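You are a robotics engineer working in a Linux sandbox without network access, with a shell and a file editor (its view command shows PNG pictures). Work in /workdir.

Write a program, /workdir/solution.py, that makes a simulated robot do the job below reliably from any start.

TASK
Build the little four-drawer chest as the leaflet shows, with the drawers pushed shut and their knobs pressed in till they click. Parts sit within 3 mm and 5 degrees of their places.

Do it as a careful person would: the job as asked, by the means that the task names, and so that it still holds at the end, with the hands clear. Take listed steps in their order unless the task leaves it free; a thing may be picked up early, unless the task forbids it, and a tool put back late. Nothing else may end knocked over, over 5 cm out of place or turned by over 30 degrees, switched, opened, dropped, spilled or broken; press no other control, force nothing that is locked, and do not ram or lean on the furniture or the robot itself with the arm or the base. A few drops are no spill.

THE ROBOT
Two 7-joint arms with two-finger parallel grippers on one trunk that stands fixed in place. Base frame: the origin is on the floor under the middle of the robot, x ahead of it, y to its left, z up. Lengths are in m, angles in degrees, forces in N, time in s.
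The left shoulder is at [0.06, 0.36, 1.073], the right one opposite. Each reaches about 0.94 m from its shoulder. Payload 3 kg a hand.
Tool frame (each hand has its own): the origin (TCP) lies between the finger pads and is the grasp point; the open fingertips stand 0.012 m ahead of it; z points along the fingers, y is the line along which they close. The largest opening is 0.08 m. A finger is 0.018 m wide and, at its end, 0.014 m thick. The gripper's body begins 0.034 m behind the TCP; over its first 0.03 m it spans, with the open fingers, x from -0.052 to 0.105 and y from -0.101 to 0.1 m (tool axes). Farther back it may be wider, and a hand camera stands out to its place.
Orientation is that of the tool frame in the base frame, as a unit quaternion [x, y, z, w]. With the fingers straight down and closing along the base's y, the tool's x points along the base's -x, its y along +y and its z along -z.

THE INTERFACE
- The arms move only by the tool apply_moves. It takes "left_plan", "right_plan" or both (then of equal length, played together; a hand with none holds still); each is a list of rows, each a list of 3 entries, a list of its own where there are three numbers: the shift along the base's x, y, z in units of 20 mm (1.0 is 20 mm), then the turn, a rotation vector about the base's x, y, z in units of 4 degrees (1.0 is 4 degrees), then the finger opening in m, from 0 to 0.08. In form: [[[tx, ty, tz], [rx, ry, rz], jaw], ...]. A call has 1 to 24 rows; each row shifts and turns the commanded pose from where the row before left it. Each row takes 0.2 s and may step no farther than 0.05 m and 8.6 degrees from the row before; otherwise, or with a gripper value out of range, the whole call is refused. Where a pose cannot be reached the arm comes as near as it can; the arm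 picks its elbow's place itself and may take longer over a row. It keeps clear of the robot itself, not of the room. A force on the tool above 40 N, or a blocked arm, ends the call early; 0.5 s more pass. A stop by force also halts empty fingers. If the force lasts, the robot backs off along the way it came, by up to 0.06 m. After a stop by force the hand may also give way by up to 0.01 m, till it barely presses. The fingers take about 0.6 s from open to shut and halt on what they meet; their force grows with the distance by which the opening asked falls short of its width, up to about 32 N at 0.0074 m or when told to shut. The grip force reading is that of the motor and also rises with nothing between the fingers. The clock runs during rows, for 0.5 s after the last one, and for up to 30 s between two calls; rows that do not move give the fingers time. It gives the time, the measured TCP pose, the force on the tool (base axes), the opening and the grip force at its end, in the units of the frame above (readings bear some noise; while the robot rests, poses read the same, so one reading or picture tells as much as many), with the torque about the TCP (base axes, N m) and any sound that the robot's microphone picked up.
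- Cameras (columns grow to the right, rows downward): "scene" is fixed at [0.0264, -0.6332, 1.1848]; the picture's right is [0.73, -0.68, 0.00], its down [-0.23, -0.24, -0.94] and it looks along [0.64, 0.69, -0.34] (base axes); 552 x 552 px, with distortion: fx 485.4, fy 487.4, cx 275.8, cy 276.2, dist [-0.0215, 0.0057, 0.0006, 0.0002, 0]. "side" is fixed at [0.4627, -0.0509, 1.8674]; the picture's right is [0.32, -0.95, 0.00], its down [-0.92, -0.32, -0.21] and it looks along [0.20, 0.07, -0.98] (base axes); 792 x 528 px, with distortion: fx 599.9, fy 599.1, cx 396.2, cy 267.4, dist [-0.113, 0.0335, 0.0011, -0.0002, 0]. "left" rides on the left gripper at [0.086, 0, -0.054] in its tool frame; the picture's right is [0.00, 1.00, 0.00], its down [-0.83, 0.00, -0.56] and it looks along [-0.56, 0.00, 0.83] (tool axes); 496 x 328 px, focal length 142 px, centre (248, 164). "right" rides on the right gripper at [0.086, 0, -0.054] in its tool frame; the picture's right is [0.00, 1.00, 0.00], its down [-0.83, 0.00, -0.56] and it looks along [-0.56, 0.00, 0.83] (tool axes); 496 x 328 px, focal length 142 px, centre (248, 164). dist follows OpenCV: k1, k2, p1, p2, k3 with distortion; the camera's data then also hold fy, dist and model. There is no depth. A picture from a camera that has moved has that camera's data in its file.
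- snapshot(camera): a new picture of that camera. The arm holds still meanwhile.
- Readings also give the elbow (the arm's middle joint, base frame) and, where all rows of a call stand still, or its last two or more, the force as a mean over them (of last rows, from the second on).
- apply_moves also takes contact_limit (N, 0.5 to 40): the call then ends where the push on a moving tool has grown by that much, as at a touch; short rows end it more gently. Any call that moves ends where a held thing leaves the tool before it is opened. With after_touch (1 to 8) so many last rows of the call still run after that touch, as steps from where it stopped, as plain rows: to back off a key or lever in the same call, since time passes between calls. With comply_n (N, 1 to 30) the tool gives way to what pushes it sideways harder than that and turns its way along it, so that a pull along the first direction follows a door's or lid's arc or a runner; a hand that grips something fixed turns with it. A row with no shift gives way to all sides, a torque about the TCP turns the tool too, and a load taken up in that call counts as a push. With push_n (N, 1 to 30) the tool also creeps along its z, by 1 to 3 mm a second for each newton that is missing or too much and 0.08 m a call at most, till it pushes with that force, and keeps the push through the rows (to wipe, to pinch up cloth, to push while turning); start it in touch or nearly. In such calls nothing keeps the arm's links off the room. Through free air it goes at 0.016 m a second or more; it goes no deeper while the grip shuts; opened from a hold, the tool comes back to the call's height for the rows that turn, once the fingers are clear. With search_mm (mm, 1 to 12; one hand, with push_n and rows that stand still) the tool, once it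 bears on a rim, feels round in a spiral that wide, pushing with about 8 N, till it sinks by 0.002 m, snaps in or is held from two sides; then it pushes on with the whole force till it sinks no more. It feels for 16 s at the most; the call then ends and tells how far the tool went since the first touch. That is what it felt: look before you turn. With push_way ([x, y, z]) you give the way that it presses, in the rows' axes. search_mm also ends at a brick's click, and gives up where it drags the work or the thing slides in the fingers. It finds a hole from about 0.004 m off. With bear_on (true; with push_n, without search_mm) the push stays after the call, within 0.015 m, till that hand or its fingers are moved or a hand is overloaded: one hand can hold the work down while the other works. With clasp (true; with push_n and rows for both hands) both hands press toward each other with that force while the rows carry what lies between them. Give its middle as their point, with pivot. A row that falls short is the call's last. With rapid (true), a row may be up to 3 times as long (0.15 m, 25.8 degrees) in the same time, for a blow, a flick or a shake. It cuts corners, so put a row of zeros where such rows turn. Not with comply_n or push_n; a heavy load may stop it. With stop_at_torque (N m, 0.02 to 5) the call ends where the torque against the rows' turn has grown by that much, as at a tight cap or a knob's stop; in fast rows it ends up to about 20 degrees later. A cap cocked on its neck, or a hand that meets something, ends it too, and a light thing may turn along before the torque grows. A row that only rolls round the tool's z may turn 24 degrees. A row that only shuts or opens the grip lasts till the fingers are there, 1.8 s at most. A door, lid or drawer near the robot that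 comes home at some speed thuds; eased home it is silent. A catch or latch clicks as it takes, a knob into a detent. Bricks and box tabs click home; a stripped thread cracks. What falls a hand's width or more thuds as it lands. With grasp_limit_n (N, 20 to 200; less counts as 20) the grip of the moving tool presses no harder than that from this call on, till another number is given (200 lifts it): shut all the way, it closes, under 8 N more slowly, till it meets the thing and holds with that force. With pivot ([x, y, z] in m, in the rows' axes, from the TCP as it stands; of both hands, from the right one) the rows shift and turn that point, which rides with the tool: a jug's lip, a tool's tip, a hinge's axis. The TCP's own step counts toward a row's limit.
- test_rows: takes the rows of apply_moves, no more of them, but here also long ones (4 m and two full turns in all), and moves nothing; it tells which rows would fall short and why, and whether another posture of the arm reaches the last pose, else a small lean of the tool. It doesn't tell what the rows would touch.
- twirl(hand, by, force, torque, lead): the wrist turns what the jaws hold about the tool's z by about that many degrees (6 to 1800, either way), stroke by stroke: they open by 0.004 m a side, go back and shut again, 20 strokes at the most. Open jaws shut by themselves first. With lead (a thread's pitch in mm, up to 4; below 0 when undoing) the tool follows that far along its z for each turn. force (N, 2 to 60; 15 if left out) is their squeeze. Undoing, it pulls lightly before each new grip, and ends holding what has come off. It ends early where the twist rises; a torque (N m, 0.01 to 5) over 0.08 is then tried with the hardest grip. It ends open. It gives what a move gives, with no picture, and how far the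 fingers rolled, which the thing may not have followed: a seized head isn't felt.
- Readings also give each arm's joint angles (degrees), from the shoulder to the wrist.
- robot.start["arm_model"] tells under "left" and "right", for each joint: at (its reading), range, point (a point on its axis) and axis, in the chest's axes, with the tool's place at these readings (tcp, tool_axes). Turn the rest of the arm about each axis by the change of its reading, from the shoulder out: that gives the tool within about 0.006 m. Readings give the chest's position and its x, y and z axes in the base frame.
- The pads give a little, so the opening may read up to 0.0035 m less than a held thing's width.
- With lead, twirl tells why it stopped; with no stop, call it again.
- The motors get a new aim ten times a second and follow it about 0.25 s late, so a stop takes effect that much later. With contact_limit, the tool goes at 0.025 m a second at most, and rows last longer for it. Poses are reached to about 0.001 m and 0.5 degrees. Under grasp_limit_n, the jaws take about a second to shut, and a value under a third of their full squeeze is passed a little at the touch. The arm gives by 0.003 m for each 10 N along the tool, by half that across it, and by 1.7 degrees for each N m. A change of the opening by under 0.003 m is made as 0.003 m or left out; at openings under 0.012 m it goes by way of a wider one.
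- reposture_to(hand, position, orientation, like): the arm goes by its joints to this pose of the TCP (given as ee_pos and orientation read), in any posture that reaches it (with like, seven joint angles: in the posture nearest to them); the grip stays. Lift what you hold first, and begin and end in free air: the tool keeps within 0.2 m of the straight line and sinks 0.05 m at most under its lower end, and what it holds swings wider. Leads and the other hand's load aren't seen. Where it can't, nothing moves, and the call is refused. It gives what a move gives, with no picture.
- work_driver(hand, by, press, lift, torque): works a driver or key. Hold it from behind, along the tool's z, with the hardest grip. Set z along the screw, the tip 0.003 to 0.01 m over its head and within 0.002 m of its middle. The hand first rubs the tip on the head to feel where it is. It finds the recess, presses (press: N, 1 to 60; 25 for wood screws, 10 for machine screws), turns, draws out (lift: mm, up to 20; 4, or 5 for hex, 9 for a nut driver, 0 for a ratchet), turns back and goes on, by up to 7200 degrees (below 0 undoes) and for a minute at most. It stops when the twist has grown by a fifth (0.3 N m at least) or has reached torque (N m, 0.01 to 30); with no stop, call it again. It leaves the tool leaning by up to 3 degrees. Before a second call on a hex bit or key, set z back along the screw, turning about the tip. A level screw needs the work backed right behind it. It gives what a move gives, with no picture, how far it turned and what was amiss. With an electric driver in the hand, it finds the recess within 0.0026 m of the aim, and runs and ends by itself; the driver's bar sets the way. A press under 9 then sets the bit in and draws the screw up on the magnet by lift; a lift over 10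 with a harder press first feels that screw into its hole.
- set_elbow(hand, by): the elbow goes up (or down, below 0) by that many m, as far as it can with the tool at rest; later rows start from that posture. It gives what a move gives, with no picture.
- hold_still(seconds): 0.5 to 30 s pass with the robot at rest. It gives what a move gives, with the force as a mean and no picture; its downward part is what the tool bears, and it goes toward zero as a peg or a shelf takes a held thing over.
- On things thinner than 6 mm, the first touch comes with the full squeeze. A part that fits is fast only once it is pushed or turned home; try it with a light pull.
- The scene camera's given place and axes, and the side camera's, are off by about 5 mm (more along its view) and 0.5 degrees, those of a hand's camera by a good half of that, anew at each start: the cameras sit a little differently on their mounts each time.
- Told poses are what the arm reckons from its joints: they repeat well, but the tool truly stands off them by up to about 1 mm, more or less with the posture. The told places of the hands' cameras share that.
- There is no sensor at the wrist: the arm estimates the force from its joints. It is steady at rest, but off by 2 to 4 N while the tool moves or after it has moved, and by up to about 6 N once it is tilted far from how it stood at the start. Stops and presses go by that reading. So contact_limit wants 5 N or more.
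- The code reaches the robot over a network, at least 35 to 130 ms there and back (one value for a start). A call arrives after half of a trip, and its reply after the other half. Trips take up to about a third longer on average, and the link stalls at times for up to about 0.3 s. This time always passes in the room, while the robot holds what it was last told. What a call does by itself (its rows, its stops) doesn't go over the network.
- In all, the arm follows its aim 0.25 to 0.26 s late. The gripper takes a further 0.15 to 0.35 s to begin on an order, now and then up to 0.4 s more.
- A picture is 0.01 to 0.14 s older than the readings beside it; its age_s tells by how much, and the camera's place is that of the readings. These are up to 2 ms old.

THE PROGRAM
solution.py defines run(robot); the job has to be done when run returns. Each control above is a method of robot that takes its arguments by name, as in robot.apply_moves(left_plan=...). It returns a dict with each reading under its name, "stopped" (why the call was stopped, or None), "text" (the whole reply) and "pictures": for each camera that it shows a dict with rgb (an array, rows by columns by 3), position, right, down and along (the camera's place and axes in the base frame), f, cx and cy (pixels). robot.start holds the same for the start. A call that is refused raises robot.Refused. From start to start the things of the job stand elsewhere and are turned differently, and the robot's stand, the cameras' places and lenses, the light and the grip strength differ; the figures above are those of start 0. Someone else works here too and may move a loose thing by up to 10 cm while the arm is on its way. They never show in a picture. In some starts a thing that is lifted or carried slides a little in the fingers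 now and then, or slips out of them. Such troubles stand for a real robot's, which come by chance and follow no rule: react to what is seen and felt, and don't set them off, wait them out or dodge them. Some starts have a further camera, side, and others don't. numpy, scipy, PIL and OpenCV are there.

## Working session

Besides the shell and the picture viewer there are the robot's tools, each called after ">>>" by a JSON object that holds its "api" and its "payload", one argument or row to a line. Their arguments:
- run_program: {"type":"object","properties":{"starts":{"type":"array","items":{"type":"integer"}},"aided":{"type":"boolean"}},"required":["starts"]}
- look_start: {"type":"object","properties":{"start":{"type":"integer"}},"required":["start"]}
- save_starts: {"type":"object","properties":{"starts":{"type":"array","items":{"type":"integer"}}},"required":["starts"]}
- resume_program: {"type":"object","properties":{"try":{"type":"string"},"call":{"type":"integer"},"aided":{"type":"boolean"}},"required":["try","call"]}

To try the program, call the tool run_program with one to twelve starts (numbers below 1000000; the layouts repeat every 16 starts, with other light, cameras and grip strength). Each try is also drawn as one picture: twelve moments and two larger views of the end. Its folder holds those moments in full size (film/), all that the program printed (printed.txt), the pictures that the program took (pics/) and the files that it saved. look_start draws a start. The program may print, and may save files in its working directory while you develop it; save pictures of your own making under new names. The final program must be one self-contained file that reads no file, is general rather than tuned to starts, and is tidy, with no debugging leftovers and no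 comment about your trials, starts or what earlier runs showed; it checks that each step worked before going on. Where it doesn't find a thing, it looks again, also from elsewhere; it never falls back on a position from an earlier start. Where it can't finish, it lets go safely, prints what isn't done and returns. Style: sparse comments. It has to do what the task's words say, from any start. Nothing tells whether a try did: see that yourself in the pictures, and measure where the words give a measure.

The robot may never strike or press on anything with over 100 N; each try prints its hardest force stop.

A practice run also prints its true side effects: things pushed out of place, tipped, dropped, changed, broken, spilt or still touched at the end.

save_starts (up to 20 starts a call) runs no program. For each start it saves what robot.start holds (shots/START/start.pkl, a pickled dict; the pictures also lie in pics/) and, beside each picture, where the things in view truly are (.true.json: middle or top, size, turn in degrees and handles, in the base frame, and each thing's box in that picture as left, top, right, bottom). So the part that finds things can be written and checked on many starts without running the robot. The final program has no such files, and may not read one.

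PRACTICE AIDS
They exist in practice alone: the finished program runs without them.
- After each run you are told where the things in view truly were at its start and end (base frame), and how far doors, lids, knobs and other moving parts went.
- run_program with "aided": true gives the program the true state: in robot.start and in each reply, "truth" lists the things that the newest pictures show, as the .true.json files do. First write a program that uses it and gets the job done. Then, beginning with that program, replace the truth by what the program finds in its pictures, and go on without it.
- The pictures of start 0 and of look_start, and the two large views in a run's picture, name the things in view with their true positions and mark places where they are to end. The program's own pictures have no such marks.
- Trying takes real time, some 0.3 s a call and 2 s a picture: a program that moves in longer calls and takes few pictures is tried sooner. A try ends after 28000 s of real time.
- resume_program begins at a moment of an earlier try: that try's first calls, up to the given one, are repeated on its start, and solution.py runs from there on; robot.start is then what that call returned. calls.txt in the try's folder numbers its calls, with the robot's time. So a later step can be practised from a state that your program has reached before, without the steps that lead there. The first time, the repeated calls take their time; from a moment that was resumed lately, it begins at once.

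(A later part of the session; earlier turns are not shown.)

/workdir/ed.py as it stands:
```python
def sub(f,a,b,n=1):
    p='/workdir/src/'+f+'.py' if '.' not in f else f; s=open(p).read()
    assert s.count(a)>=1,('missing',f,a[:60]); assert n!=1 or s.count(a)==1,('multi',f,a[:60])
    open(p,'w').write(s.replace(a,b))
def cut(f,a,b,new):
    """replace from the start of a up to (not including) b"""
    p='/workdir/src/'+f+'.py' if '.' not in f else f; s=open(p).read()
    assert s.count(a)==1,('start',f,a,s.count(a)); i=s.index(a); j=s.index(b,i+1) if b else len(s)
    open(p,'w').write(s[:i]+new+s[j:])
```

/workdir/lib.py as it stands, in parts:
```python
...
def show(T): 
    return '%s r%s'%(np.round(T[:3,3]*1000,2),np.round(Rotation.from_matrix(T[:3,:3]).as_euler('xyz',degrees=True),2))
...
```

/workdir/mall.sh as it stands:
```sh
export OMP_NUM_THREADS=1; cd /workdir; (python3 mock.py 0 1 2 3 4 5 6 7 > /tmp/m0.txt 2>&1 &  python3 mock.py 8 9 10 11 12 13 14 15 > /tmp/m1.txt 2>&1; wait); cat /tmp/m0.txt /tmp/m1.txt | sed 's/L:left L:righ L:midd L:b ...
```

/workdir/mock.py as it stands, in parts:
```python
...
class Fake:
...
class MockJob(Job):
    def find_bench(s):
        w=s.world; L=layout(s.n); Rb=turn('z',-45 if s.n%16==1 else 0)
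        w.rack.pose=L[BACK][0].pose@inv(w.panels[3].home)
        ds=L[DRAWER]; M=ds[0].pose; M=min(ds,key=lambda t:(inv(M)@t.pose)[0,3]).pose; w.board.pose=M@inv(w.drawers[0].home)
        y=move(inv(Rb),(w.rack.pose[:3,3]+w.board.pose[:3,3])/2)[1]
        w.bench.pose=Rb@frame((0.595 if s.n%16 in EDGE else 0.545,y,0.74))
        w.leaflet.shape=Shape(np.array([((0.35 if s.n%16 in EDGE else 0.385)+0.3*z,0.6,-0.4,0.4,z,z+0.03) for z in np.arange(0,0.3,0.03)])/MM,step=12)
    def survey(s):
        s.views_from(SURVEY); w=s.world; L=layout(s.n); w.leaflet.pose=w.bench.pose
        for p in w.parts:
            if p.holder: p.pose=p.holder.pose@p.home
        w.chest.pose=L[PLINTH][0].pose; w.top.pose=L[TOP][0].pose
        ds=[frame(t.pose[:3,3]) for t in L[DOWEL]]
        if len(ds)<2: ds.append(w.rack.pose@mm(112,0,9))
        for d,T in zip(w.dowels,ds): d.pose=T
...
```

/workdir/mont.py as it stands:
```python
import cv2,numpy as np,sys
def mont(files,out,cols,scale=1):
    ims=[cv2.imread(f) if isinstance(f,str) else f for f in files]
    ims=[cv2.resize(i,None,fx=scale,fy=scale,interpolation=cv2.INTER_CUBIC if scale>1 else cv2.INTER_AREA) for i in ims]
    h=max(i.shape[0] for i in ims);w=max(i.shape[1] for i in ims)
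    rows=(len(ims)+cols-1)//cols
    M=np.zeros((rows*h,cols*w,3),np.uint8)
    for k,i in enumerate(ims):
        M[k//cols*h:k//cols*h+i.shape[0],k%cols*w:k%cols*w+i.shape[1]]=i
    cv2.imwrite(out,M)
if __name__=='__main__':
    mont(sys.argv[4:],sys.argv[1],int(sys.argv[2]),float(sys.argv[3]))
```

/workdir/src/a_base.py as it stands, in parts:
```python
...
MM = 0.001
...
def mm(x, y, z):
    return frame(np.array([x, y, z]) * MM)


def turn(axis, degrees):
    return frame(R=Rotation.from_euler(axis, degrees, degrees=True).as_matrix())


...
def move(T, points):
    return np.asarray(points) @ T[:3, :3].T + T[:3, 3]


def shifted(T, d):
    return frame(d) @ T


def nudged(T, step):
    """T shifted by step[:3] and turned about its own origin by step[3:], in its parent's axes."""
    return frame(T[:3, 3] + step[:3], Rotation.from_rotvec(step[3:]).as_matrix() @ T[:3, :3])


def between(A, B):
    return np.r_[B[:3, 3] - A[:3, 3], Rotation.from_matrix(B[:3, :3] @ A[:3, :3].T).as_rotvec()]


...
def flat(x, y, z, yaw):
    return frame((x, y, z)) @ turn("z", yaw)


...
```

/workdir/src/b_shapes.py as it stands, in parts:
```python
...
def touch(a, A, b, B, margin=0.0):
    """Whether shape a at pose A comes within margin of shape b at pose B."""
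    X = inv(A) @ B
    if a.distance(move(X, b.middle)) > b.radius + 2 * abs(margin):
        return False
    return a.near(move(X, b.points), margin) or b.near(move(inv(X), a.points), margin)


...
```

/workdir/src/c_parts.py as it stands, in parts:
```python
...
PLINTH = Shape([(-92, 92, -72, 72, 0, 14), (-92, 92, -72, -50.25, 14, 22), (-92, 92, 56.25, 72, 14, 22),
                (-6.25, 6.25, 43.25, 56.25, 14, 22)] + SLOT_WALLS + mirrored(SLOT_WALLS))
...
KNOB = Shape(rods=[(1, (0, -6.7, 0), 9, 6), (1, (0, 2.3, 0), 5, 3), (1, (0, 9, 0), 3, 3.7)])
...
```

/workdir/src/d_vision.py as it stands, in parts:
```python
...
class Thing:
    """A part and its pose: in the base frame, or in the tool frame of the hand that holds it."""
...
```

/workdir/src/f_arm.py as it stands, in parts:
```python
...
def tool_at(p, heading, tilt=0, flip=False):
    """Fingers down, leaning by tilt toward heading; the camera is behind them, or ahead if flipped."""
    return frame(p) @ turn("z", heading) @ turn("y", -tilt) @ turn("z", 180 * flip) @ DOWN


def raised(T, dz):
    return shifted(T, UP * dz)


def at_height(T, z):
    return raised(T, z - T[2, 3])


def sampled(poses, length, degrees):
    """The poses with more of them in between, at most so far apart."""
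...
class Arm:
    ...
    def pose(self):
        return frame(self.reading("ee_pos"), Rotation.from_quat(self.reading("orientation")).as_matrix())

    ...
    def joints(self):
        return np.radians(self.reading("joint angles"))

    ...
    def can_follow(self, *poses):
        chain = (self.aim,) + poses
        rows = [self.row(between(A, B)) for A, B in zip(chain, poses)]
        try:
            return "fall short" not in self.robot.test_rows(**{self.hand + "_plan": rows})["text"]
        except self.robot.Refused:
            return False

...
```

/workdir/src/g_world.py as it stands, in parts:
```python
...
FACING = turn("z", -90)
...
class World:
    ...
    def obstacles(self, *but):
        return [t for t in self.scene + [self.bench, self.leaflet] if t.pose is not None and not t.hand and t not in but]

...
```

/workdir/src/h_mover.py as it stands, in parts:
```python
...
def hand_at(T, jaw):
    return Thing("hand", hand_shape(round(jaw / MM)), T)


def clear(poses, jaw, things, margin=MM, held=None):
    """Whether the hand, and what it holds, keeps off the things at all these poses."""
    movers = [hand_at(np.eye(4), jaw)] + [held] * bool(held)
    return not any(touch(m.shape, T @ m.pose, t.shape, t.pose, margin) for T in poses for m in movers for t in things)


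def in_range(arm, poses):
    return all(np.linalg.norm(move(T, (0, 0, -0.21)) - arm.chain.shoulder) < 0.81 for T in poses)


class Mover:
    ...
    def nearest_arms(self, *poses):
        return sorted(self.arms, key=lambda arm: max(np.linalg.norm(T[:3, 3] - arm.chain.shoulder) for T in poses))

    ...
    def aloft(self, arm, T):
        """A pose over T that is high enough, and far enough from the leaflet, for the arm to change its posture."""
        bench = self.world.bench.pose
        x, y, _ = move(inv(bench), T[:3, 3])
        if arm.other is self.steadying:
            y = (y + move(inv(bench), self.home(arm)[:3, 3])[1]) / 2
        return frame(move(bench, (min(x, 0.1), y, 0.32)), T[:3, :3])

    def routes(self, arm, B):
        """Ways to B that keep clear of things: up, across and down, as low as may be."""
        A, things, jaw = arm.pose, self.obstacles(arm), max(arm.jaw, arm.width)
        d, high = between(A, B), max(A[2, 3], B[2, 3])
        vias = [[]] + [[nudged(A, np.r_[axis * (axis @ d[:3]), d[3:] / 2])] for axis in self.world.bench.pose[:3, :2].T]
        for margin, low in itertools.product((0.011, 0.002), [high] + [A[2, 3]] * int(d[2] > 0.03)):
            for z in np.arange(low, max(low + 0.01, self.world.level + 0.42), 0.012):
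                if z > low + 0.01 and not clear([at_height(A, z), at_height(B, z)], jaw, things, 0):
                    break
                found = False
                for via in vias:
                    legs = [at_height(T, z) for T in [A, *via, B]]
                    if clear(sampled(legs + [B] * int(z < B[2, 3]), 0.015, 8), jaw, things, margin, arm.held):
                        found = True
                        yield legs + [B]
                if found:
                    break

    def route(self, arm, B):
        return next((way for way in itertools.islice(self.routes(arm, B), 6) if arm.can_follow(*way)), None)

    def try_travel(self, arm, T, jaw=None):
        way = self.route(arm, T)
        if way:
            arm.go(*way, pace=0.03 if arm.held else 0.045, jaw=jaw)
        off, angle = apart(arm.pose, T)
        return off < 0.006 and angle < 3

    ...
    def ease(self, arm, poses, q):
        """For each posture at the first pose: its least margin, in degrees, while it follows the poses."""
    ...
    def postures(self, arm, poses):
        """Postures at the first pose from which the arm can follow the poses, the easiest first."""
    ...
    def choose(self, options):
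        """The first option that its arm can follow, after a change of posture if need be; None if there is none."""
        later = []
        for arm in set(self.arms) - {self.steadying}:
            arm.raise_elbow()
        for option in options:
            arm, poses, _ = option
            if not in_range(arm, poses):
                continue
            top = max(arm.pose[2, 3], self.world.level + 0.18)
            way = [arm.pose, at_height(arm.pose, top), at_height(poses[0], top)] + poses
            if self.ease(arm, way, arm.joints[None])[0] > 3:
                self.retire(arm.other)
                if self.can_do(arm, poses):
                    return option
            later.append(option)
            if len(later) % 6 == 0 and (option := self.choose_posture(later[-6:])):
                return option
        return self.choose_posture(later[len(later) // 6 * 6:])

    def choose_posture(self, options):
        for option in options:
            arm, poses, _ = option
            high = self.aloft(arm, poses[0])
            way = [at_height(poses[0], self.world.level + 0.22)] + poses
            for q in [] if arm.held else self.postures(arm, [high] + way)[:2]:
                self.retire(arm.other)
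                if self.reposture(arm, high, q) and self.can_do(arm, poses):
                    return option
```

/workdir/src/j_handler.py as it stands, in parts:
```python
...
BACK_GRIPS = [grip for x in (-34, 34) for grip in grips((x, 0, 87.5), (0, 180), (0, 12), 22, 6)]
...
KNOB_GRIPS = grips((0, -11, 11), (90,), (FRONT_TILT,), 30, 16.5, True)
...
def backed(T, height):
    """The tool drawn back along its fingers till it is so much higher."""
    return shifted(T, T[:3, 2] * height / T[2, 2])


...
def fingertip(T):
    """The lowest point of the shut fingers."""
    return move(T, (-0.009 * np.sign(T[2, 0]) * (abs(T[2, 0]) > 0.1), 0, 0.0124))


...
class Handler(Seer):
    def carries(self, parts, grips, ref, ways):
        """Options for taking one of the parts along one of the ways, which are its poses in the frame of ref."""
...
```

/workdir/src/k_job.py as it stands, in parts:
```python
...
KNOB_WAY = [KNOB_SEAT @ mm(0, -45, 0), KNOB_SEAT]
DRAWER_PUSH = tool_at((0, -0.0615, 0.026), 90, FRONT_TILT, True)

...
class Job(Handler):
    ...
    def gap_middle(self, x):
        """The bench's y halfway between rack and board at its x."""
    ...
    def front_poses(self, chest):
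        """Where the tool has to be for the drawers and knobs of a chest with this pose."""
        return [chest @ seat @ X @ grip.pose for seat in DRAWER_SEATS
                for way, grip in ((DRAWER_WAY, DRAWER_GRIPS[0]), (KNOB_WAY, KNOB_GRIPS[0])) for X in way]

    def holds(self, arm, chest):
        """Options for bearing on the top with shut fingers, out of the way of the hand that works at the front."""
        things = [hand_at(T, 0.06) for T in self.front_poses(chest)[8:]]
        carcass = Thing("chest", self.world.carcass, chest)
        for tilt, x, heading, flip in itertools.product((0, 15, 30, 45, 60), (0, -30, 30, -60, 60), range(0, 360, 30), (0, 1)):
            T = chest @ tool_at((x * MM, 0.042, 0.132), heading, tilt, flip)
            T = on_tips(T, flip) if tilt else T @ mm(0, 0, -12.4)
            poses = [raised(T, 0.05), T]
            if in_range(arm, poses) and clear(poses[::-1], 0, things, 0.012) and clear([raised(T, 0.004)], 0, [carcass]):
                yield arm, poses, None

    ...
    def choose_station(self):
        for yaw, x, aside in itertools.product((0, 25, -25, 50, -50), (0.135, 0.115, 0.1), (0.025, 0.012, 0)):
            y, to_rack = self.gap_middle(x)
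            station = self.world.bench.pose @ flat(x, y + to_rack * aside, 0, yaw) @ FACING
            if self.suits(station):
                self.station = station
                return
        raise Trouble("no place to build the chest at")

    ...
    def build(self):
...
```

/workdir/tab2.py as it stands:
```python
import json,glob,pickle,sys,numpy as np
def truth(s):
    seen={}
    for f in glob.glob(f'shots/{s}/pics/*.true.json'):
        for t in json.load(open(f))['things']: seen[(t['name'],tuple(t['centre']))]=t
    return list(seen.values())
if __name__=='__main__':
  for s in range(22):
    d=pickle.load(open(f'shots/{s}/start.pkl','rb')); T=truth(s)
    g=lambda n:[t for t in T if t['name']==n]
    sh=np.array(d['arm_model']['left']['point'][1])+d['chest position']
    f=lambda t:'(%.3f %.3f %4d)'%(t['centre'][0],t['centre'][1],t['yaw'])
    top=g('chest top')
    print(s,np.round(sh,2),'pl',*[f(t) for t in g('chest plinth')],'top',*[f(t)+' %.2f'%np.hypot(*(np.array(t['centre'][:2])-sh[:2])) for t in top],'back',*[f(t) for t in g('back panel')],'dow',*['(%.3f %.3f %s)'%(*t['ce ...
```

```bash
cd /workdir && cat > /tmp/t.py <<'E'
import sys; sys.path.insert(0,'/workdir')
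from mock import *
import lib
n=int(sys.argv[1]); f=Fake(n); j=MockJob(f); j.n=n
c=[0]
def can_do(arm,poses):
    ways=list(itertools.islice(j.routes(arm,poses[0]),6)); way=j.route(arm,poses[0])
    ok=way is not None and arm.can_follow(*way,*poses[1:])
    if not ok and c[0]<8:
        c[0]+=1; print('\n  fail',arm.hand,show(arm.pose),np.degrees(arm.joints).round(),'->',show(poses[0]),len(ways),way is not None,[arm.can_follow(*way,*poses[1:k]) for k in range(1,len(poses)+1)] if way else '')
    return ok
j.can_do=can_do
try: j.build()
except Trouble as e: print('TROUBLE',e)
E
python3 /tmp/t.py 13 | cut -c1-260; python3 /tmp/t.py 15 | cut -c1-260
```

```text
station(135 23 0) 0.1s L:dowe down R:dowe down stroke(33) stroke(12) L:left* L:righ L:midd L:back L:dowe R:dowe 
  fail left [ 695.  362. 1060.] r[-180.    0.   90.] [ -1.  16.   1. 100.  -0.  65. -90.] -> [849. 362. 837.] r[-180.    0.   90.] 6 False 

  fail left [ 695.  362. 1060.] r[-180.    0.   90.] [-22.  17.  25.  99.  -8.  65. -85.] -> [849. 362. 837.] r[-180.    0.   90.] 6 False 

  fail left [ 695.  362. 1060.] r[-180.    0.   90.] [ -2.  16.   2. 100.  -0.  65. -90.] -> [849. 362. 837.] r[-180.    0.   90.] 6 False 

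  fail left [ 695.  362. 1060.] r[-180.    0.   90.] [-23.  17.  26.  99.  -8.  65. -85.] -> [849. 362. 837.] r[-180.    0.   90.] 6 False 

  fail left [ 695.  362. 1060.] r[-180.    0.  -90.] [ 21.  17. -24.  99.   7.  65.  85.] -> [849. 362. 837.] r[180.   0. -90.] 6 False 

  fail left [ 695.  362. 1060.] r[-180.    0.  -90.] [ -3.  16.   3. 100.  -1.  65.  90.] -> [849. 362. 837.] r[180.   0. -90.] 6 False 

  fail left [ 695.    382.02 1060.  ] r[180.  20.  90.] [  -5.   17.   -2.   98.   22.   69. -106.] -> [849.   382.02 837.  ] r[-180.   20.   90.] 6 False 

  fail left [ 695.    382.02 1060.  ] r[180.  20.  90.] [  19.   19.  -30.   97.   31.   72. -111.] -> [849.   382.02 837.  ] r[-180.   20.   90.] 6 False 
TROUBLE no way to fit the top
station(135 24 0) 0.1s R:dowe down R:dowe down stroke(12) L:left L:righ L:midd L:back R:dowe R:dowe L:top* hold(-0 42 t0) R:draw* R:draw R:draw R:draw* R:knob R:knob* down 
  fail left [ 695.     18.95 1060.  ] r[180.   0. -30.] [  30.   33.   -2.   73.    1.   74. -182.] -> [772.    18.95 934.4 ] r[180.   0. -30.] 6 False 

  fail left [ 695.     18.95 1060.  ] r[180.   0. -30.] [   7.   36.   31.   73.  -18.   76. -173.] -> [772.    18.95 934.4 ] r[180.   0. -30.] 6 False 

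  fail left [ 695.     18.95 1060.  ] r[180.   0.  -0.] [  30.   33.   -3.   73.    2.   74. -153.] -> [772.    18.95 934.4 ] r[180.   0.  -0.] 6 False 

  fail left [ 695.     18.95 1060.  ] r[180.   0.  -0.] [  12.   35.   23.   73.  -14.   75. -145.] -> [772.    18.95 934.4 ] r[180.   0.  -0.] 6 False 

  fail left [ 695.     18.95 1060.  ] r[180.   0.  30.] [  30.   33.   -3.   73.    2.   74. -123.] -> [772.    18.95 934.4 ] r[180.   0.  30.] 6 False 

  fail left [ 695.     18.95 1060.  ] r[180.   0.  30.] [  13.   35.   22.   73.  -13.   75. -116.] -> [772.    18.95 934.4 ] r[180.   0.  30.] 6 False 

  fail left [ 695.     18.95 1060.  ] r[180.   0. -30.] [  30.   33.   -2.   73.    1.   74. -182.] -> [772.    18.95 934.4 ] r[180.   0. -30.] 6 False 

  fail left [ 695.     18.95 1060.  ] r[180.   0. -30.] [   7.   36.   31.   73.  -18.   76. -173.] -> [772.    18.95 934.4 ] r[180.   0. -30.] 6 False 
hold(-30 42 t0) R:knob************* R:knob* down hold(-30 42 t0) R:knob************* R:knob* down hold(-30 42 t0) R:knob************* 
```

```bash
cd /workdir && python3 - <<'E'
from ed import *
cut('h_mover','    def routes(','    def route(','''    def routes(self, arm, B):
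        """Ways to B that keep clear of things: across at the level of either end, or as little above it as may be."""
        A, things, jaw = arm.pose, self.obstacles(arm), max(arm.jaw, arm.width)
        d, levels = between(A, B), sorted((A[2, 3], B[2, 3]), reverse=True)
        vias = [[]] + [[nudged(A, np.r_[axis * (axis @ d[:3]), d[3:] / 2])] for axis in self.world.bench.pose[:3, :2].T]
        for margin, low in itertools.product((0.011, 0.002), levels[:1 + int(abs(d[2]) > 0.03)]):
            for z in np.arange(low, max(low + 0.01, self.world.level + 0.42), 0.012):
                if z > low + 0.01 and not clear([at_height(A, z), at_height(B, z)], jaw, things, 0):
                    break
                found = False
                for via in vias:
                    legs = [at_height(T, z) for T in [A, *via, B]]
                    checked = [A] * int(z < A[2, 3]) + legs + [B] * int(z < B[2, 3])
                    if clear(sampled(checked, 0.015, 8), jaw, things, margin, arm.held):
                        found = True
                        yield legs + [B]
                if found:
                    break

''')
E
time bash mall.sh | grep -v short
```

```text
== 0 stroke(39) L:left* L:righ L:midd L:back L:dowe L:dowe L:top H R:draw R:draw R:draw R:draw* down H R:draw KNOBS down H R:knob | sim 633 real 11
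== 1 TROUBLE no place to build the chest at | sim 46 real 4
== 2 R:dowe down R:dowe down stroke(38) L:left* L:righ L:midd L:back L:dowe R:dowe L:top H R:draw R:draw R:draw R:draw* down H R:draw KNOBS down H R:knob* | sim 688 real 12
== 3 R:dowe down stroke(36) stroke(13) PANELS L:dowe L:dowe L:top H R:draw R:draw R:draw R:draw* down H R:draw KNOBS* | sim 637 real 10
== 4 R:dowe down stroke(46) PANELS L:dowe L:dowe L:top H R:draw R:draw R:draw R:draw* down H R:draw* R:knob R:knob R:knob down H R:knob R:knob down H R:knob* | sim 704 real 12
== 5 L:dowe down L:dowe down stroke(51) PANELS L:dowe L:dowe L:top H R:draw R:draw R:draw R:draw* down H R:draw R:knob R:knob R:knob* R:knob down H R:knob | sim 685 real 12
== 6 stroke(12) PANELS L:dowe L:dowe L:top H R:draw* R:draw R:draw* R:draw* down H R:draw* R:knob R:knob R:knob* R:knob down H R:knob* | sim 629 real 9
== 7 L:dowe down stroke(11) PANELS L:dowe L:dowe L:top H R:draw* R:draw R:draw R:draw* down H R:draw* KNOBS* | sim 598 real 9
== 8 L:dowe down stroke(11) stroke(10) PANELS L:dowe R:dowe L:top H R:draw* R:draw R:draw R:draw* down H R:draw* KNOBS down H R:knob* | sim 655 real 13
== 9 R:dowe down stroke(20) stroke(12) PANELS L:dowe L:dowe L:top H R:draw* R:draw R:draw R:draw* down H R:draw KNOBS* | sim 618 real 11
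== 10 R:dowe down stroke(24) PANELS L:dowe L:dowe L:top H R:draw R:draw R:draw R:draw* down H R:draw* KNOBS* | sim 601 real 10
== 11 L:dowe down stroke(21) stroke(13) PANELS L:dowe L:dowe L:top H R:draw** R:draw R:draw R:draw* down H R:draw KNOBS* | sim 628 real 12
== 12 L:dowe down stroke(19) PANELS L:dowe L:dowe L:top H R:draw* R:draw* R:draw* down H R:draw R:draw down H R:draw* R:knob R:knob down H R:knob R:knob down H R:knob* R:knob down H R:knob | sim 797 real 14
== 13 L:dowe down R:dowe down stroke(33) stroke(12) L:left* L:righ L:midd L:back L:dowe R:dowe L:top* H R:draw* R:draw R:draw R:draw* down H R:draw KNOBS* | sim 664 real 11
== 14 R:dowe down R:dowe down stroke(10) PANELS L:dowe R:dowe L:top H R:draw R:draw R:draw R:draw* down H R:draw* R:knob R:knob R:knob down H R:knob R:knob down H R:knob* | sim 727 real 12
== 15 R:dowe down R:dowe down stroke(12) PANELS R:dowe R:dowe L:top* H R:draw* R:draw R:draw R:draw* R:knob R:knob* down H R:knob** R:knob* down H R:knob** R:knob* down H R:knob** | sim 726 real 17
real	1m40.311s
user	2m59.970s
sys	0m0.185s
```

```bash
cd /workdir && cat > /tmp/t.py <<'E'
import sys; sys.path.insert(0,'/workdir')
from mock import *
n=1; f=Fake(n); j=MockJob(f); j.n=n
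j.find_bench(); j.survey(); W=j.world
print('chest',show(W.chest.pose),'top',show(W.top.pose),'rack',show(W.rack.pose),'board',show(W.board.pose),'bench',show(W.bench.pose),[show(d.pose) for d in W.dowels],[a.chain.shoulder for a in j.arms])
back=W.panels[3]
for yaw in (0,25,45,60,75,90,-25,-50):
  for x in (0.135,0.1,0.07):
    y,to=j.gap_middle(x); ch=W.bench.pose@flat(x,y+to*0.012,0,yaw)@FACING
    arm,front=j.nearest_arms(W.board.pose)[0],j.front_poses(ch); fixed=[W.bench,W.rack,W.board]
    backs=[[back.pose@g.pose,ch@back.seat@turn('z',a)@g.pose] for g in BACK_GRIPS for a in (0,180)]
    print(yaw,x,np.round(ch[:2,3],2),'touch',any(touch(PLINTH,raised(ch,0.008),t.shape,t.pose,0.006) for t in fixed),'clear',clear(front,0.06,fixed+W.knobs+W.drawers,0.002),'front',[len(j.postures(a,front)) for a in j.arms],
      'back',[any(j.postures(h,[p[0],raised(p[1],0.12),p[1]]) for p in backs) for h in j.arms],'hold',[(len(list(j.holds(a,ch))),any(j.postures(a,p) for _,p,_ in j.holds(a,ch))) for a in j.arms])
E
python3 /tmp/t.py; ls shots/1/pics
```

```text
chest [ 624. -445.  740.] r[  0.   0. 118.] top [ 880. -256.  749.] r[   0.    0. -140.] rack [ 799.2  -219.49  740.  ] r[   0.    0. -140.] board [ 427.34 -611.19  740.  ] r[   0.    0. -135.] bench [ 484.34 -286.41  740.  ] r[  0.   0. -45.] ['[ 725. -261.  749.] r[0. 0. 0.]', '[ 468. -349.  740.] r[0. 0. 0.]'] [array([0.059956, 0.360124, 1.073   ]), array([ 0.060244, -0.359876,  1.073   ])]
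0 0.135 [ 0.58 -0.38] touch False clear True front [2, 3] back [False, True] hold [(0, False), (157, True)]
0 0.1 [ 0.56 -0.35] touch False clear True front [2, 3] back [False, True] hold [(0, False), (157, True)]
0 0.07 [ 0.54 -0.33] touch False clear True front [0, 3] back [False, True] hold [(0, False), (157, True)]
25 0.135 [ 0.58 -0.38] touch True clear True front [1, 3] back [False, True] hold [(0, False), (157, True)]
25 0.1 [ 0.56 -0.35] touch True clear True front [1, 2] back [False, True] hold [(0, False), (157, True)]
25 0.07 [ 0.54 -0.33] touch False clear True front [0, 0] back [False, True] hold [(0, False), (157, True)]
45 0.135 [ 0.58 -0.38] touch True clear True front [0, 0] back [False, True] hold [(0, False), (157, True)]
45 0.1 [ 0.56 -0.35] touch False clear True front [0, 0] back [False, True] hold [(4, False), (157, True)]
45 0.07 [ 0.54 -0.33] touch False clear True front [1, 0] back [False, True] hold [(12, True), (157, True)]
60 0.135 [ 0.58 -0.38] touch False clear True front [0, 1] back [False, True] hold [(6, True), (157, True)]
60 0.1 [ 0.56 -0.35] touch False clear True front [0, 0] back [False, True] hold [(15, True), (157, True)]
60 0.07 [ 0.54 -0.33] touch False clear True front [0, 0] back [True, True] hold [(28, True), (157, True)]
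75 0.135 [ 0.58 -0.38] touch False clear True front [0, 2] back [False, True] hold [(17, True), (157, True)]
75 0.1 [ 0.56 -0.35] touch False clear True front [0, 2] back [True, True] hold [(26, True), (157, True)]
75 0.07 [ 0.54 -0.33] touch False clear True front [0, 0] back [True, True] hold [(42, True), (157, True)]
90 0.135 [ 0.58 -0.38] touch False clear False front [0, 2] back [False, True] hold [(27, True), (157, True)]
90 0.1 [ 0.56 -0.35] touch False clear True front [0, 3] back [True, True] hold [(50, True), (157, True)]
90 0.07 [ 0.54 -0.33] touch False clear True front [0, 2] back [True, True] hold [(68, True), (157, True)]
-25 0.135 [ 0.58 -0.38] touch False clear True front [1, 1] back [False, True] hold [(0, False), (157, True)]
-25 0.1 [ 0.56 -0.35] touch False clear True front [1, 1] back [False, True] hold [(0, False), (157, True)]
-25 0.07 [ 0.54 -0.33] touch False clear True front [1, 1] back [False, True] hold [(0, False), (157, True)]
-50 0.135 [ 0.58 -0.38] touch True clear True front [0, 2] back [False, True] hold [(0, False), (157, True)]
-50 0.1 [ 0.56 -0.35] touch True clear True front [1, 2] back [False, True] hold [(0, False), (157, True)]
-50 0.07 [ 0.54 -0.33] touch False clear True front [1, 2] back [False, True] hold [(0, False), (157, True)]
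000_left.json
000_left.png
000_left.true.json
000_right.json
000_right.png
000_right.true.json
000_scene.json
000_scene.png
000_scene.true.json
000_side.json
000_side.png
000_side.true.json
```

View /workdir/shots/1/pics/000_scene.png

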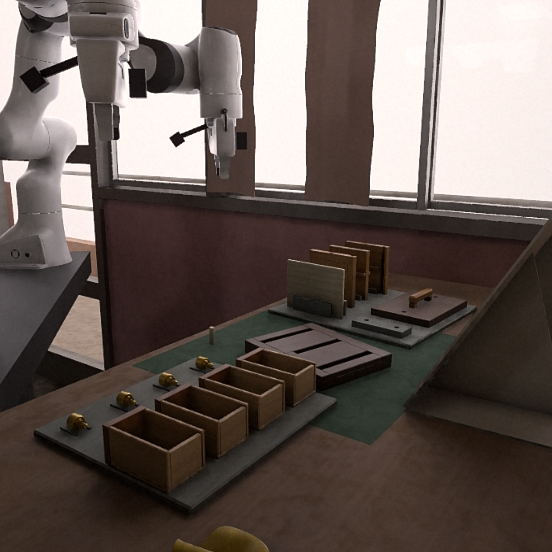

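```bash
cd /workdir && cat > /tmp/t.py <<'E'
import sys; sys.path.insert(0,'/workdir')
from mock import *
n=1; f=Fake(n); j=MockJob(f); j.n=n
j.find_bench(); j.survey(); W=j.world; L,R=j.arms
def lowest(T):
    c=move(T,[(a*0.009,b*0.0145,0.0124) for a in (-1,1) for b in (-1,1)]); return c[c[:,2]<c[:,2].min()+1e-3].mean(0)
for yaw,x,aside in ((0,0.135,0.025),(0,0.1,0.025),(15,0.1,0.025),(15,0.08,0.025),(25,0.08,0.025),(-25,0.1,0.025)):
    y,to=j.gap_middle(x); ch=W.bench.pose@flat(x,y+to*aside,0,yaw)@FACING
    front=j.front_poses(ch); things=[hand_at(T,0.06) for T in front[8:]]; car=Thing('c',W.carcass,ch)
    print('yaw',yaw,x,'touch',any(touch(PLINTH,raised(ch,0.008),t.shape,t.pose,0.006) for t in (W.bench,W.rack,W.board)),'front',[np.degrees(q).round()[4] for q in j.postures(R,front)])
    out=[]
    for (px,py),tilt,h,roll in itertools.product(((-72,42),(-72,22),(-72,-25),(-40,42),(-55,0)),(30,45,60,70),range(-15,91,15),(0,90,180,270)):
        T=ch@tool_at((px*MM,py*MM,0.132),h,tilt)@turn('z',roll); T=shifted(T,T[:3,3]-lowest(T)); poses=[raised(T,0.05),T]
        if in_range(L,poses) and clear(poses[::-1],0,things,0.012) and clear([raised(T,0.004)],0,[car,W.rack]):
            q=j.postures(L,poses)
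            if q: out.append((round(j.ease(L,poses,np.array(q)).max()),px,py,tilt,h,roll,int(np.degrees(q[0][3]))))
    print(len(out),sorted(out)[::-1][:7])
E
python3 /tmp/t.py
```

```text
yaw 0 0.135 touch False front [np.float64(-88.0), np.float64(-94.0), np.float64(-82.0)]
0 []
yaw 0 0.1 touch False front [np.float64(-84.0), np.float64(-90.0), np.float64(-78.0)]
0 []
yaw 15 0.1 touch True front [np.float64(-107.0), np.float64(-109.0), np.float64(-106.0)]
10 [(20, -72, 42, 45, 30, 90, 49), (18, -72, 42, 60, 30, 90, 58), (18, -72, 22, 60, 15, 90, 54), (17, -72, 22, 45, 15, 270, 46), (17, -72, 22, 45, 15, 90, 45), (12, -72, 22, 70, 15, 90, 57), (9, -72, 42, 70, 30, 90, 62)]
yaw 15 0.08 touch True front [np.float64(-104.0), np.float64(-106.0), np.float64(-102.0)]
15 [(22, -72, 42, 45, 30, 90, 61), (22, -72, 22, 45, 15, 270, 58), (22, -72, 22, 45, 15, 90, 58), (21, -72, 42, 60, 15, 270, 53), (19, -72, 42, 30, 30, 90, 46), (18, -72, 42, 60, 15, 90, 54), (17, -72, 42, 45, 15, 270, 46)]
yaw 25 0.08 touch True front [np.float64(-122.0), np.float64(-122.0)]
35 [(23, -72, 22, 45, 0, 270, 60), (23, -72, 22, 30, 0, 90, 51), (22, -72, 42, 60, 15, 270, 69), (22, -72, 42, 60, 0, 270, 54), (22, -72, 42, 45, 15, 90, 64), (22, -72, 42, 30, 30, 90, 61), (22, -72, 42, 30, 15, 90, 52)]
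yaw -25 0.1 touch True front [np.float64(-59.0)]
0 []
```

```bash
cd /workdir && python3 - <<'E'
from ed import *
sub('j_handler','''    return move(T, (-0.009 * np.sign(T[2, 0]) * (abs(T[2, 0]) > 0.1), 0, 0.0124))
''','''    x, y = -np.sign(T[2, :2]) * (np.abs(T[2, :2]) > 0.1)
    return move(T, (0.009 * x, 0.0145 * y, 0.0124))
''')
cut('k_job','        for tilt, x, heading, flip in itertools.product((0, 15','            poses = [raised(T, 0.05), T]','''        for tilt, spot, heading, roll in itertools.product((0, 15, 30, 45, 60), HOLD_SPOTS, range(0, 360, 30), (0, 180, 90, 270)):
            T = chest @ tool_at(spot, heading, tilt) @ turn("z", roll)
            T = shifted(T, T[:3, 3] - fingertip(T))
''')
sub('k_job','''DRAWER_PUSH = ''','''HOLD_SPOTS = [(x, 0.042, 0.132) for x in (0, -0.03, 0.03, -0.07, 0.07)] + [(x, 0.022, 0.132) for x in (-0.07, 0.07)]
DRAWER_PUSH = ''')
sub('k_job','itertools.product((0, 25, -25, 50, -50), (0.135, 0.115, 0.1), (0.025, 0.012, 0))','itertools.product((0, 20, -20, 50, -50), (0.135, 0.115, 0.1, 0.085), (0.025, 0.012, 0))')
E
time python3 mock.py 1 0 | cut -c1-700
```

```text
== 1 station(135 7 20) 3.6s stroke(27) R:left* R:righ R:midd R:back R:dowe R:dowe R:top hold(-73 40 t60) R:draw* TROUBLE the right hand did not get to its place | sim 290 real 9
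== 0 station(135 21 0) 0.1s stroke(39) L:left* L:righ L:midd L:back L:dowe L:dowe L:top hold(0 42 t0) R:draw R:draw R:draw R:draw* down hold(-0 42 t0) R:draw R:knob R:knob R:knob R:knob down hold(0 42 t0) R:knob | sim 632 real 9
real	0m18.555s
user	0m18.674s
sys	0m0.042s
```

```bash
cd /workdir && cat > /tmp/t.py <<'E'
import sys; sys.path.insert(0,'/workdir')
from mock import *
n=int(sys.argv[1]); f=Fake(n); j=MockJob(f); j.n=n
tv=j.travel
def travel(arm,T):
    try: tv(arm,T)
    except Trouble:
        ways=list(itertools.islice(j.routes(arm,T),6))
        print('\nfail',arm.hand,show(arm.pose),np.degrees(arm.joints).round(),'->',show(T),len(ways),[arm.can_follow(*w) for w in ways]); print(show(j.steadying.pose),show(j.world.chest.pose))
        print([t.name for t in j.obstacles(arm) if not clear([T],0.059,[t],0.002,arm.held)],[t.name for t in j.obstacles(arm) if not clear([at_height(T,arm.pose[2,3])],0.059,[t],0.002,arm.held)],[t.name for t in j.obstacles(arm) if not clear([arm.pose],0.059,[t],0.002,arm.held)])
        for w in ways[:2]: print([show(x) for x in w])
        raise
j.travel=travel
try: j.build()
except Trouble as e: print('TROUBLE',e)
E
python3 /tmp/t.py 1 | cut -c1-400
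```

```text
station(135 7 20) 3.5s stroke(27) R:left* R:righ R:midd R:back R:dowe R:dowe R:top hold(-73 40 t60) R:draw* 
fail right [ 432.87 -565.11  832.  ] r[180. -47. -45.] [ -49.    9.   20.  153. -152.   31.  -16.] -> [ 440.09 -272.74  809.  ] r[180. -47. -25.] 2 [False, False]
[ 651.81 -328.03  884.76] r[120.   0.   5.] [ 584.47 -377.2   740.  ] r[   0.    0. -115.]
[] [] []
['[ 432.87 -565.11  832.  ] r[180. -47. -45.]', '[ 290.29 -422.53  832.  ] r[180. -47. -35.]', '[ 440.09 -272.74  832.  ] r[180. -47. -25.]', '[ 440.09 -272.74  809.  ] r[180. -47. -25.]']
['[ 432.87 -565.11  832.  ] r[180. -47. -45.]', '[ 290.29 -422.53  832.  ] r[180. -47. -35.]', '[ 440.09 -272.74  832.  ] r[180. -47. -25.]', '[ 440.09 -272.74  809.  ] r[180. -47. -25.]']
TROUBLE the right hand did not get to its place
```

```bash
cd /workdir && python3 - <<'E'
from ed import *
cut('h_mover','    def routes(','    def try_travel(','''    def routes(self, arm, B):
        """Ways to B that keep clear of things: across at the level of either end, or as little above it as may be."""
        A, things, jaw = arm.pose, self.obstacles(arm), max(arm.jaw, arm.width)
        d, levels = between(A, B), sorted((A[2, 3], B[2, 3]), reverse=True)
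        inward, along = self.world.bench.pose[:3, :2].T
        bends = [inward * (inward @ d[:3]), along * (along @ d[:3]), d[:3] / 2 - 0.08 * inward]
        for margin, low in itertools.product((0.011, 0.002), levels[:1 + int(abs(d[2]) > 0.03)]):
            vias = [[]] + [[nudged(A, np.r_[bend, d[3:] / 2])] for bend in bends]
            for z in np.arange(low, max(low + 0.01, self.world.level + 0.42), 0.012):
                if not vias or z > low + 0.01 and not clear([at_height(A, z), at_height(B, z)], jaw, things, 0):
                    break
                blocked = []
                for via in vias:
                    legs = [at_height(T, z) for T in [A, *via, B]]
                    checked = [A] * int(z < A[2, 3]) + legs + [B] * int(z < B[2, 3])
                    if clear(sampled(checked, 0.015, 8), jaw, things, margin, arm.held):
                        yield legs + [B]
                    else:
                        blocked.append(via)
                vias = blocked

    def route(self, arm, B):
        return next((way for way in self.routes(arm, B) if arm.can_follow(*way)), None)

''')
E
time python3 mock.py 1 | cut -c1-700
```

```text
== 1 station(135 7 20) 3.6s stroke(27) R:left* R:righ R:midd R:back R:dowe R:dowe R:top hold(-73 40 t60) R:draw* R:draw down hold(-73 40 t60) R:draw R:draw down hold(-73 40 t60) R:draw R:draw down hold(-73 40 t60) R:draw TROUBLE no way to take a knob | sim 563 real 15
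real	0m15.375s
user	0m15.454s
sys	0m0.040s
```

```bash
cd /workdir && cat > /tmp/t.py <<'E'
import sys; sys.path.insert(0,'/workdir')
from mock import *
n=int(sys.argv[1]); f=Fake(n); j=MockJob(f); j.n=n
try: j.build()
except Trouble as e: print('TROUBLE',e)
W=j.world; R=j.arms[1]
for k in W.knobs:
  for dy in (0,50,100):
    T=k.pose@mm(0,dy,0)@KNOB_GRIPS[0].pose; tw=Thing('t',KNOB,k.pose@mm(0,dy,0))
    print(np.round(T[:2,3],2),[np.degrees(q).round().tolist() for q in j.postures(R,[backed(T,0.055),T])][:2],[(len(j.postures(a,p)),len(j.postures(a,[j.aloft(a,p[0]),at_height(p[0],W.level+0.22)]+p))) for a,p,_ in j.carries([tw],KNOB_GRIPS,W.drawers[0],[KNOB_WAY])])
E
python3 /tmp/t.py 1 | cut -c1-300 | tail -12
```

```text
[ 0.44 -0.47] [[-5.0, 3.0, 1.0, 165.0, -129.0, 38.0, -13.0], [-35.0, 3.0, 31.0, 165.0, -129.0, 40.0, -14.0]] [(3, 0), (0, 0)]
[ 0.48 -0.51] [[-13.0, 7.0, 3.0, 158.0, -134.0, 36.0, -15.0], [21.0, 8.0, -30.0, 158.0, -135.0, 33.0, -11.0]] []
[ 0.51 -0.54] [[-21.0, 11.0, 5.0, 151.0, -137.0, 33.0, -17.0], [16.0, 13.0, -30.0, 150.0, -140.0, 28.0, -9.0]] []
[ 0.39 -0.52] [[-19.0, -2.0, 3.0, 171.0, -146.0, 38.0, -8.0], [15.0, -2.0, -32.0, 172.0, -145.0, 39.0, -9.0]] [(3, 0)]
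[ 0.43 -0.56] [[-25.0, 3.0, 3.0, 164.0, -150.0, 35.0, -9.0], [-57.0, 4.0, 34.0, 164.0, -150.0, 36.0, -11.0]] [(3, 1)]
[ 0.46 -0.59] [[-27.0, 8.0, 1.0, 156.0, -153.0, 32.0, -10.0]] [(1, 2)]
[ 0.34 -0.57] [] [(0, 0)]
[ 0.37 -0.61] [] [(0, 0)]
[ 0.41 -0.64] [] [(0, 0)]
[ 0.29 -0.62] [] [(0, 0)]
[ 0.32 -0.66] [] [(0, 0)]
[ 0.36 -0.7 ] [] [(0, 0)]
```

```bash
cd /workdir && python3 - <<'E'
from ed import *
sub('h_mover','''            top = max(arm.pose[2, 3], self.world.level + 0.18)
            way = [arm.pose, at_height(arm.pose, top), at_height(poses[0], top)] + poses
            if self.ease(arm, way, arm.joints[None])[0] > 3:
''','''            levels = (max(arm.pose[2, 3], self.world.level + 0.18), poses[0][2, 3] + 0.03)
            ways = ([arm.pose, at_height(arm.pose, z), at_height(poses[0], z)] + poses for z in levels)
            if any(self.ease(arm, way, arm.joints[None])[0] > 3 for way in ways):
''')
sub('h_mover','''            way = [at_height(poses[0], self.world.level + 0.22)] + poses
            for q in [] if arm.held else self.postures(arm, [high] + way)[:2]:''','''            for q in [] if arm.held else self.postures(arm, [high, raised(poses[0], 0.07)] + poses)[:2]:''')
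E
time bash mall.sh | grep -v short
```

```text
== 0 stroke(39) PANELS L:dowe L:dowe L:top H R:draw* R:draw R:draw R:draw down H R:draw KNOBS down H R:knob* | sim 626 real 11
== 1 station(135 7 20) 3.6s stroke(27) R:left* R:righ R:midd R:back R:dowe R:dowe R:top hold(-73 40 t60) R:draw* R:draw down hold(-73 40 t60) R:draw R:draw down hold(-73 40 t60) R:draw R:draw down hold(-73 40 t60) R:draw R:knob R:knob down hold(-73 40 t60) R:knob R:knob down hold(-73 40 t60) R:knob R:knob down hold(-73 40 t60) R:knob | sim 829 real 27
== 2 R:dowe down R:dowe down stroke(38) L:left* L:righ L:midd L:back L:dowe R:dowe L:top H R:draw R:draw R:draw R:draw* down H R:draw KNOBS down H R:knob* | sim 687 real 13
== 3 R:dowe down stroke(36) stroke(13) PANELS L:dowe L:dowe L:top H R:draw R:draw R:draw R:draw down H R:draw KNOBS* | sim 639 real 9
== 4 R:dowe down stroke(46) PANELS L:dowe L:dowe L:top H R:draw R:draw R:draw R:draw down H R:draw* R:knob R:knob R:knob down H R:knob R:knob down H R:knob* | sim 704 real 12
== 5 L:dowe down L:dowe down stroke(51) PANELS L:dowe L:dowe L:top H R:draw R:draw R:draw R:draw down H R:draw R:knob R:knob R:knob* R:knob down H R:knob | sim 686 real 12
== 6 stroke(12) PANELS L:dowe L:dowe L:top H R:draw* R:draw R:draw* R:draw* down H R:draw* R:knob R:knob R:knob* R:knob down H R:knob* | sim 628 real 11
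== 7 L:dowe down stroke(11) PANELS L:dowe L:dowe L:top H R:draw* R:draw R:draw R:draw down H R:draw* KNOBS* | sim 600 real 8
== 8 L:dowe down stroke(11) stroke(10) PANELS L:dowe R:dowe L:top H R:draw* R:draw R:draw R:draw down H R:draw* KNOBS down H R:knob* | sim 654 real 13
== 9 R:dowe down stroke(20) stroke(12) PANELS L:dowe L:dowe L:top H R:draw* R:draw R:draw R:draw down H R:draw KNOBS* | sim 618 real 11
== 10 L:dowe down stroke(24) PANELS L:dowe L:dowe L:top H R:draw R:draw R:draw R:draw* down H R:draw* KNOBS* | sim 597 real 11
== 11 L:dowe down stroke(21) stroke(13) L:left* L:righ L:midd L:back L:dowe L:dowe L:top H R:draw* R:draw R:draw R:draw* down H R:draw* KNOBS* | sim 617 real 13
== 12 L:dowe down stroke(19) L:left L:righ L:midd R:back R:dowe L:dowe L:top H R:draw* R:draw* R:draw* down H R:draw R:draw down H R:draw* R:knob R:knob down H R:knob R:knob down H R:knob* R:knob down H R:knob | sim 810 real 16
== 13 L:dowe down R:dowe down stroke(33) stroke(12) PANELS L:dowe R:dowe L:top H R:draw R:draw R:draw R:draw down H R:draw KNOBS* | sim 669 real 10
== 14 R:dowe down R:dowe down stroke(10) PANELS L:dowe R:dowe L:top H R:draw R:draw R:draw R:draw down H R:draw* R:knob R:knob R:knob down H R:knob R:knob down H R:knob* | sim 728 real 12
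== 15 R:dowe down R:dowe down stroke(12) PANELS R:dowe R:dowe L:top H R:draw* R:draw R:draw R:draw R:knob R:knob down H R:knob* R:knob down H R:knob* R:knob down H R:knob* | sim 723 real 15
real	1m45.009s
user	3m25.293s
sys	0m0.123s
```

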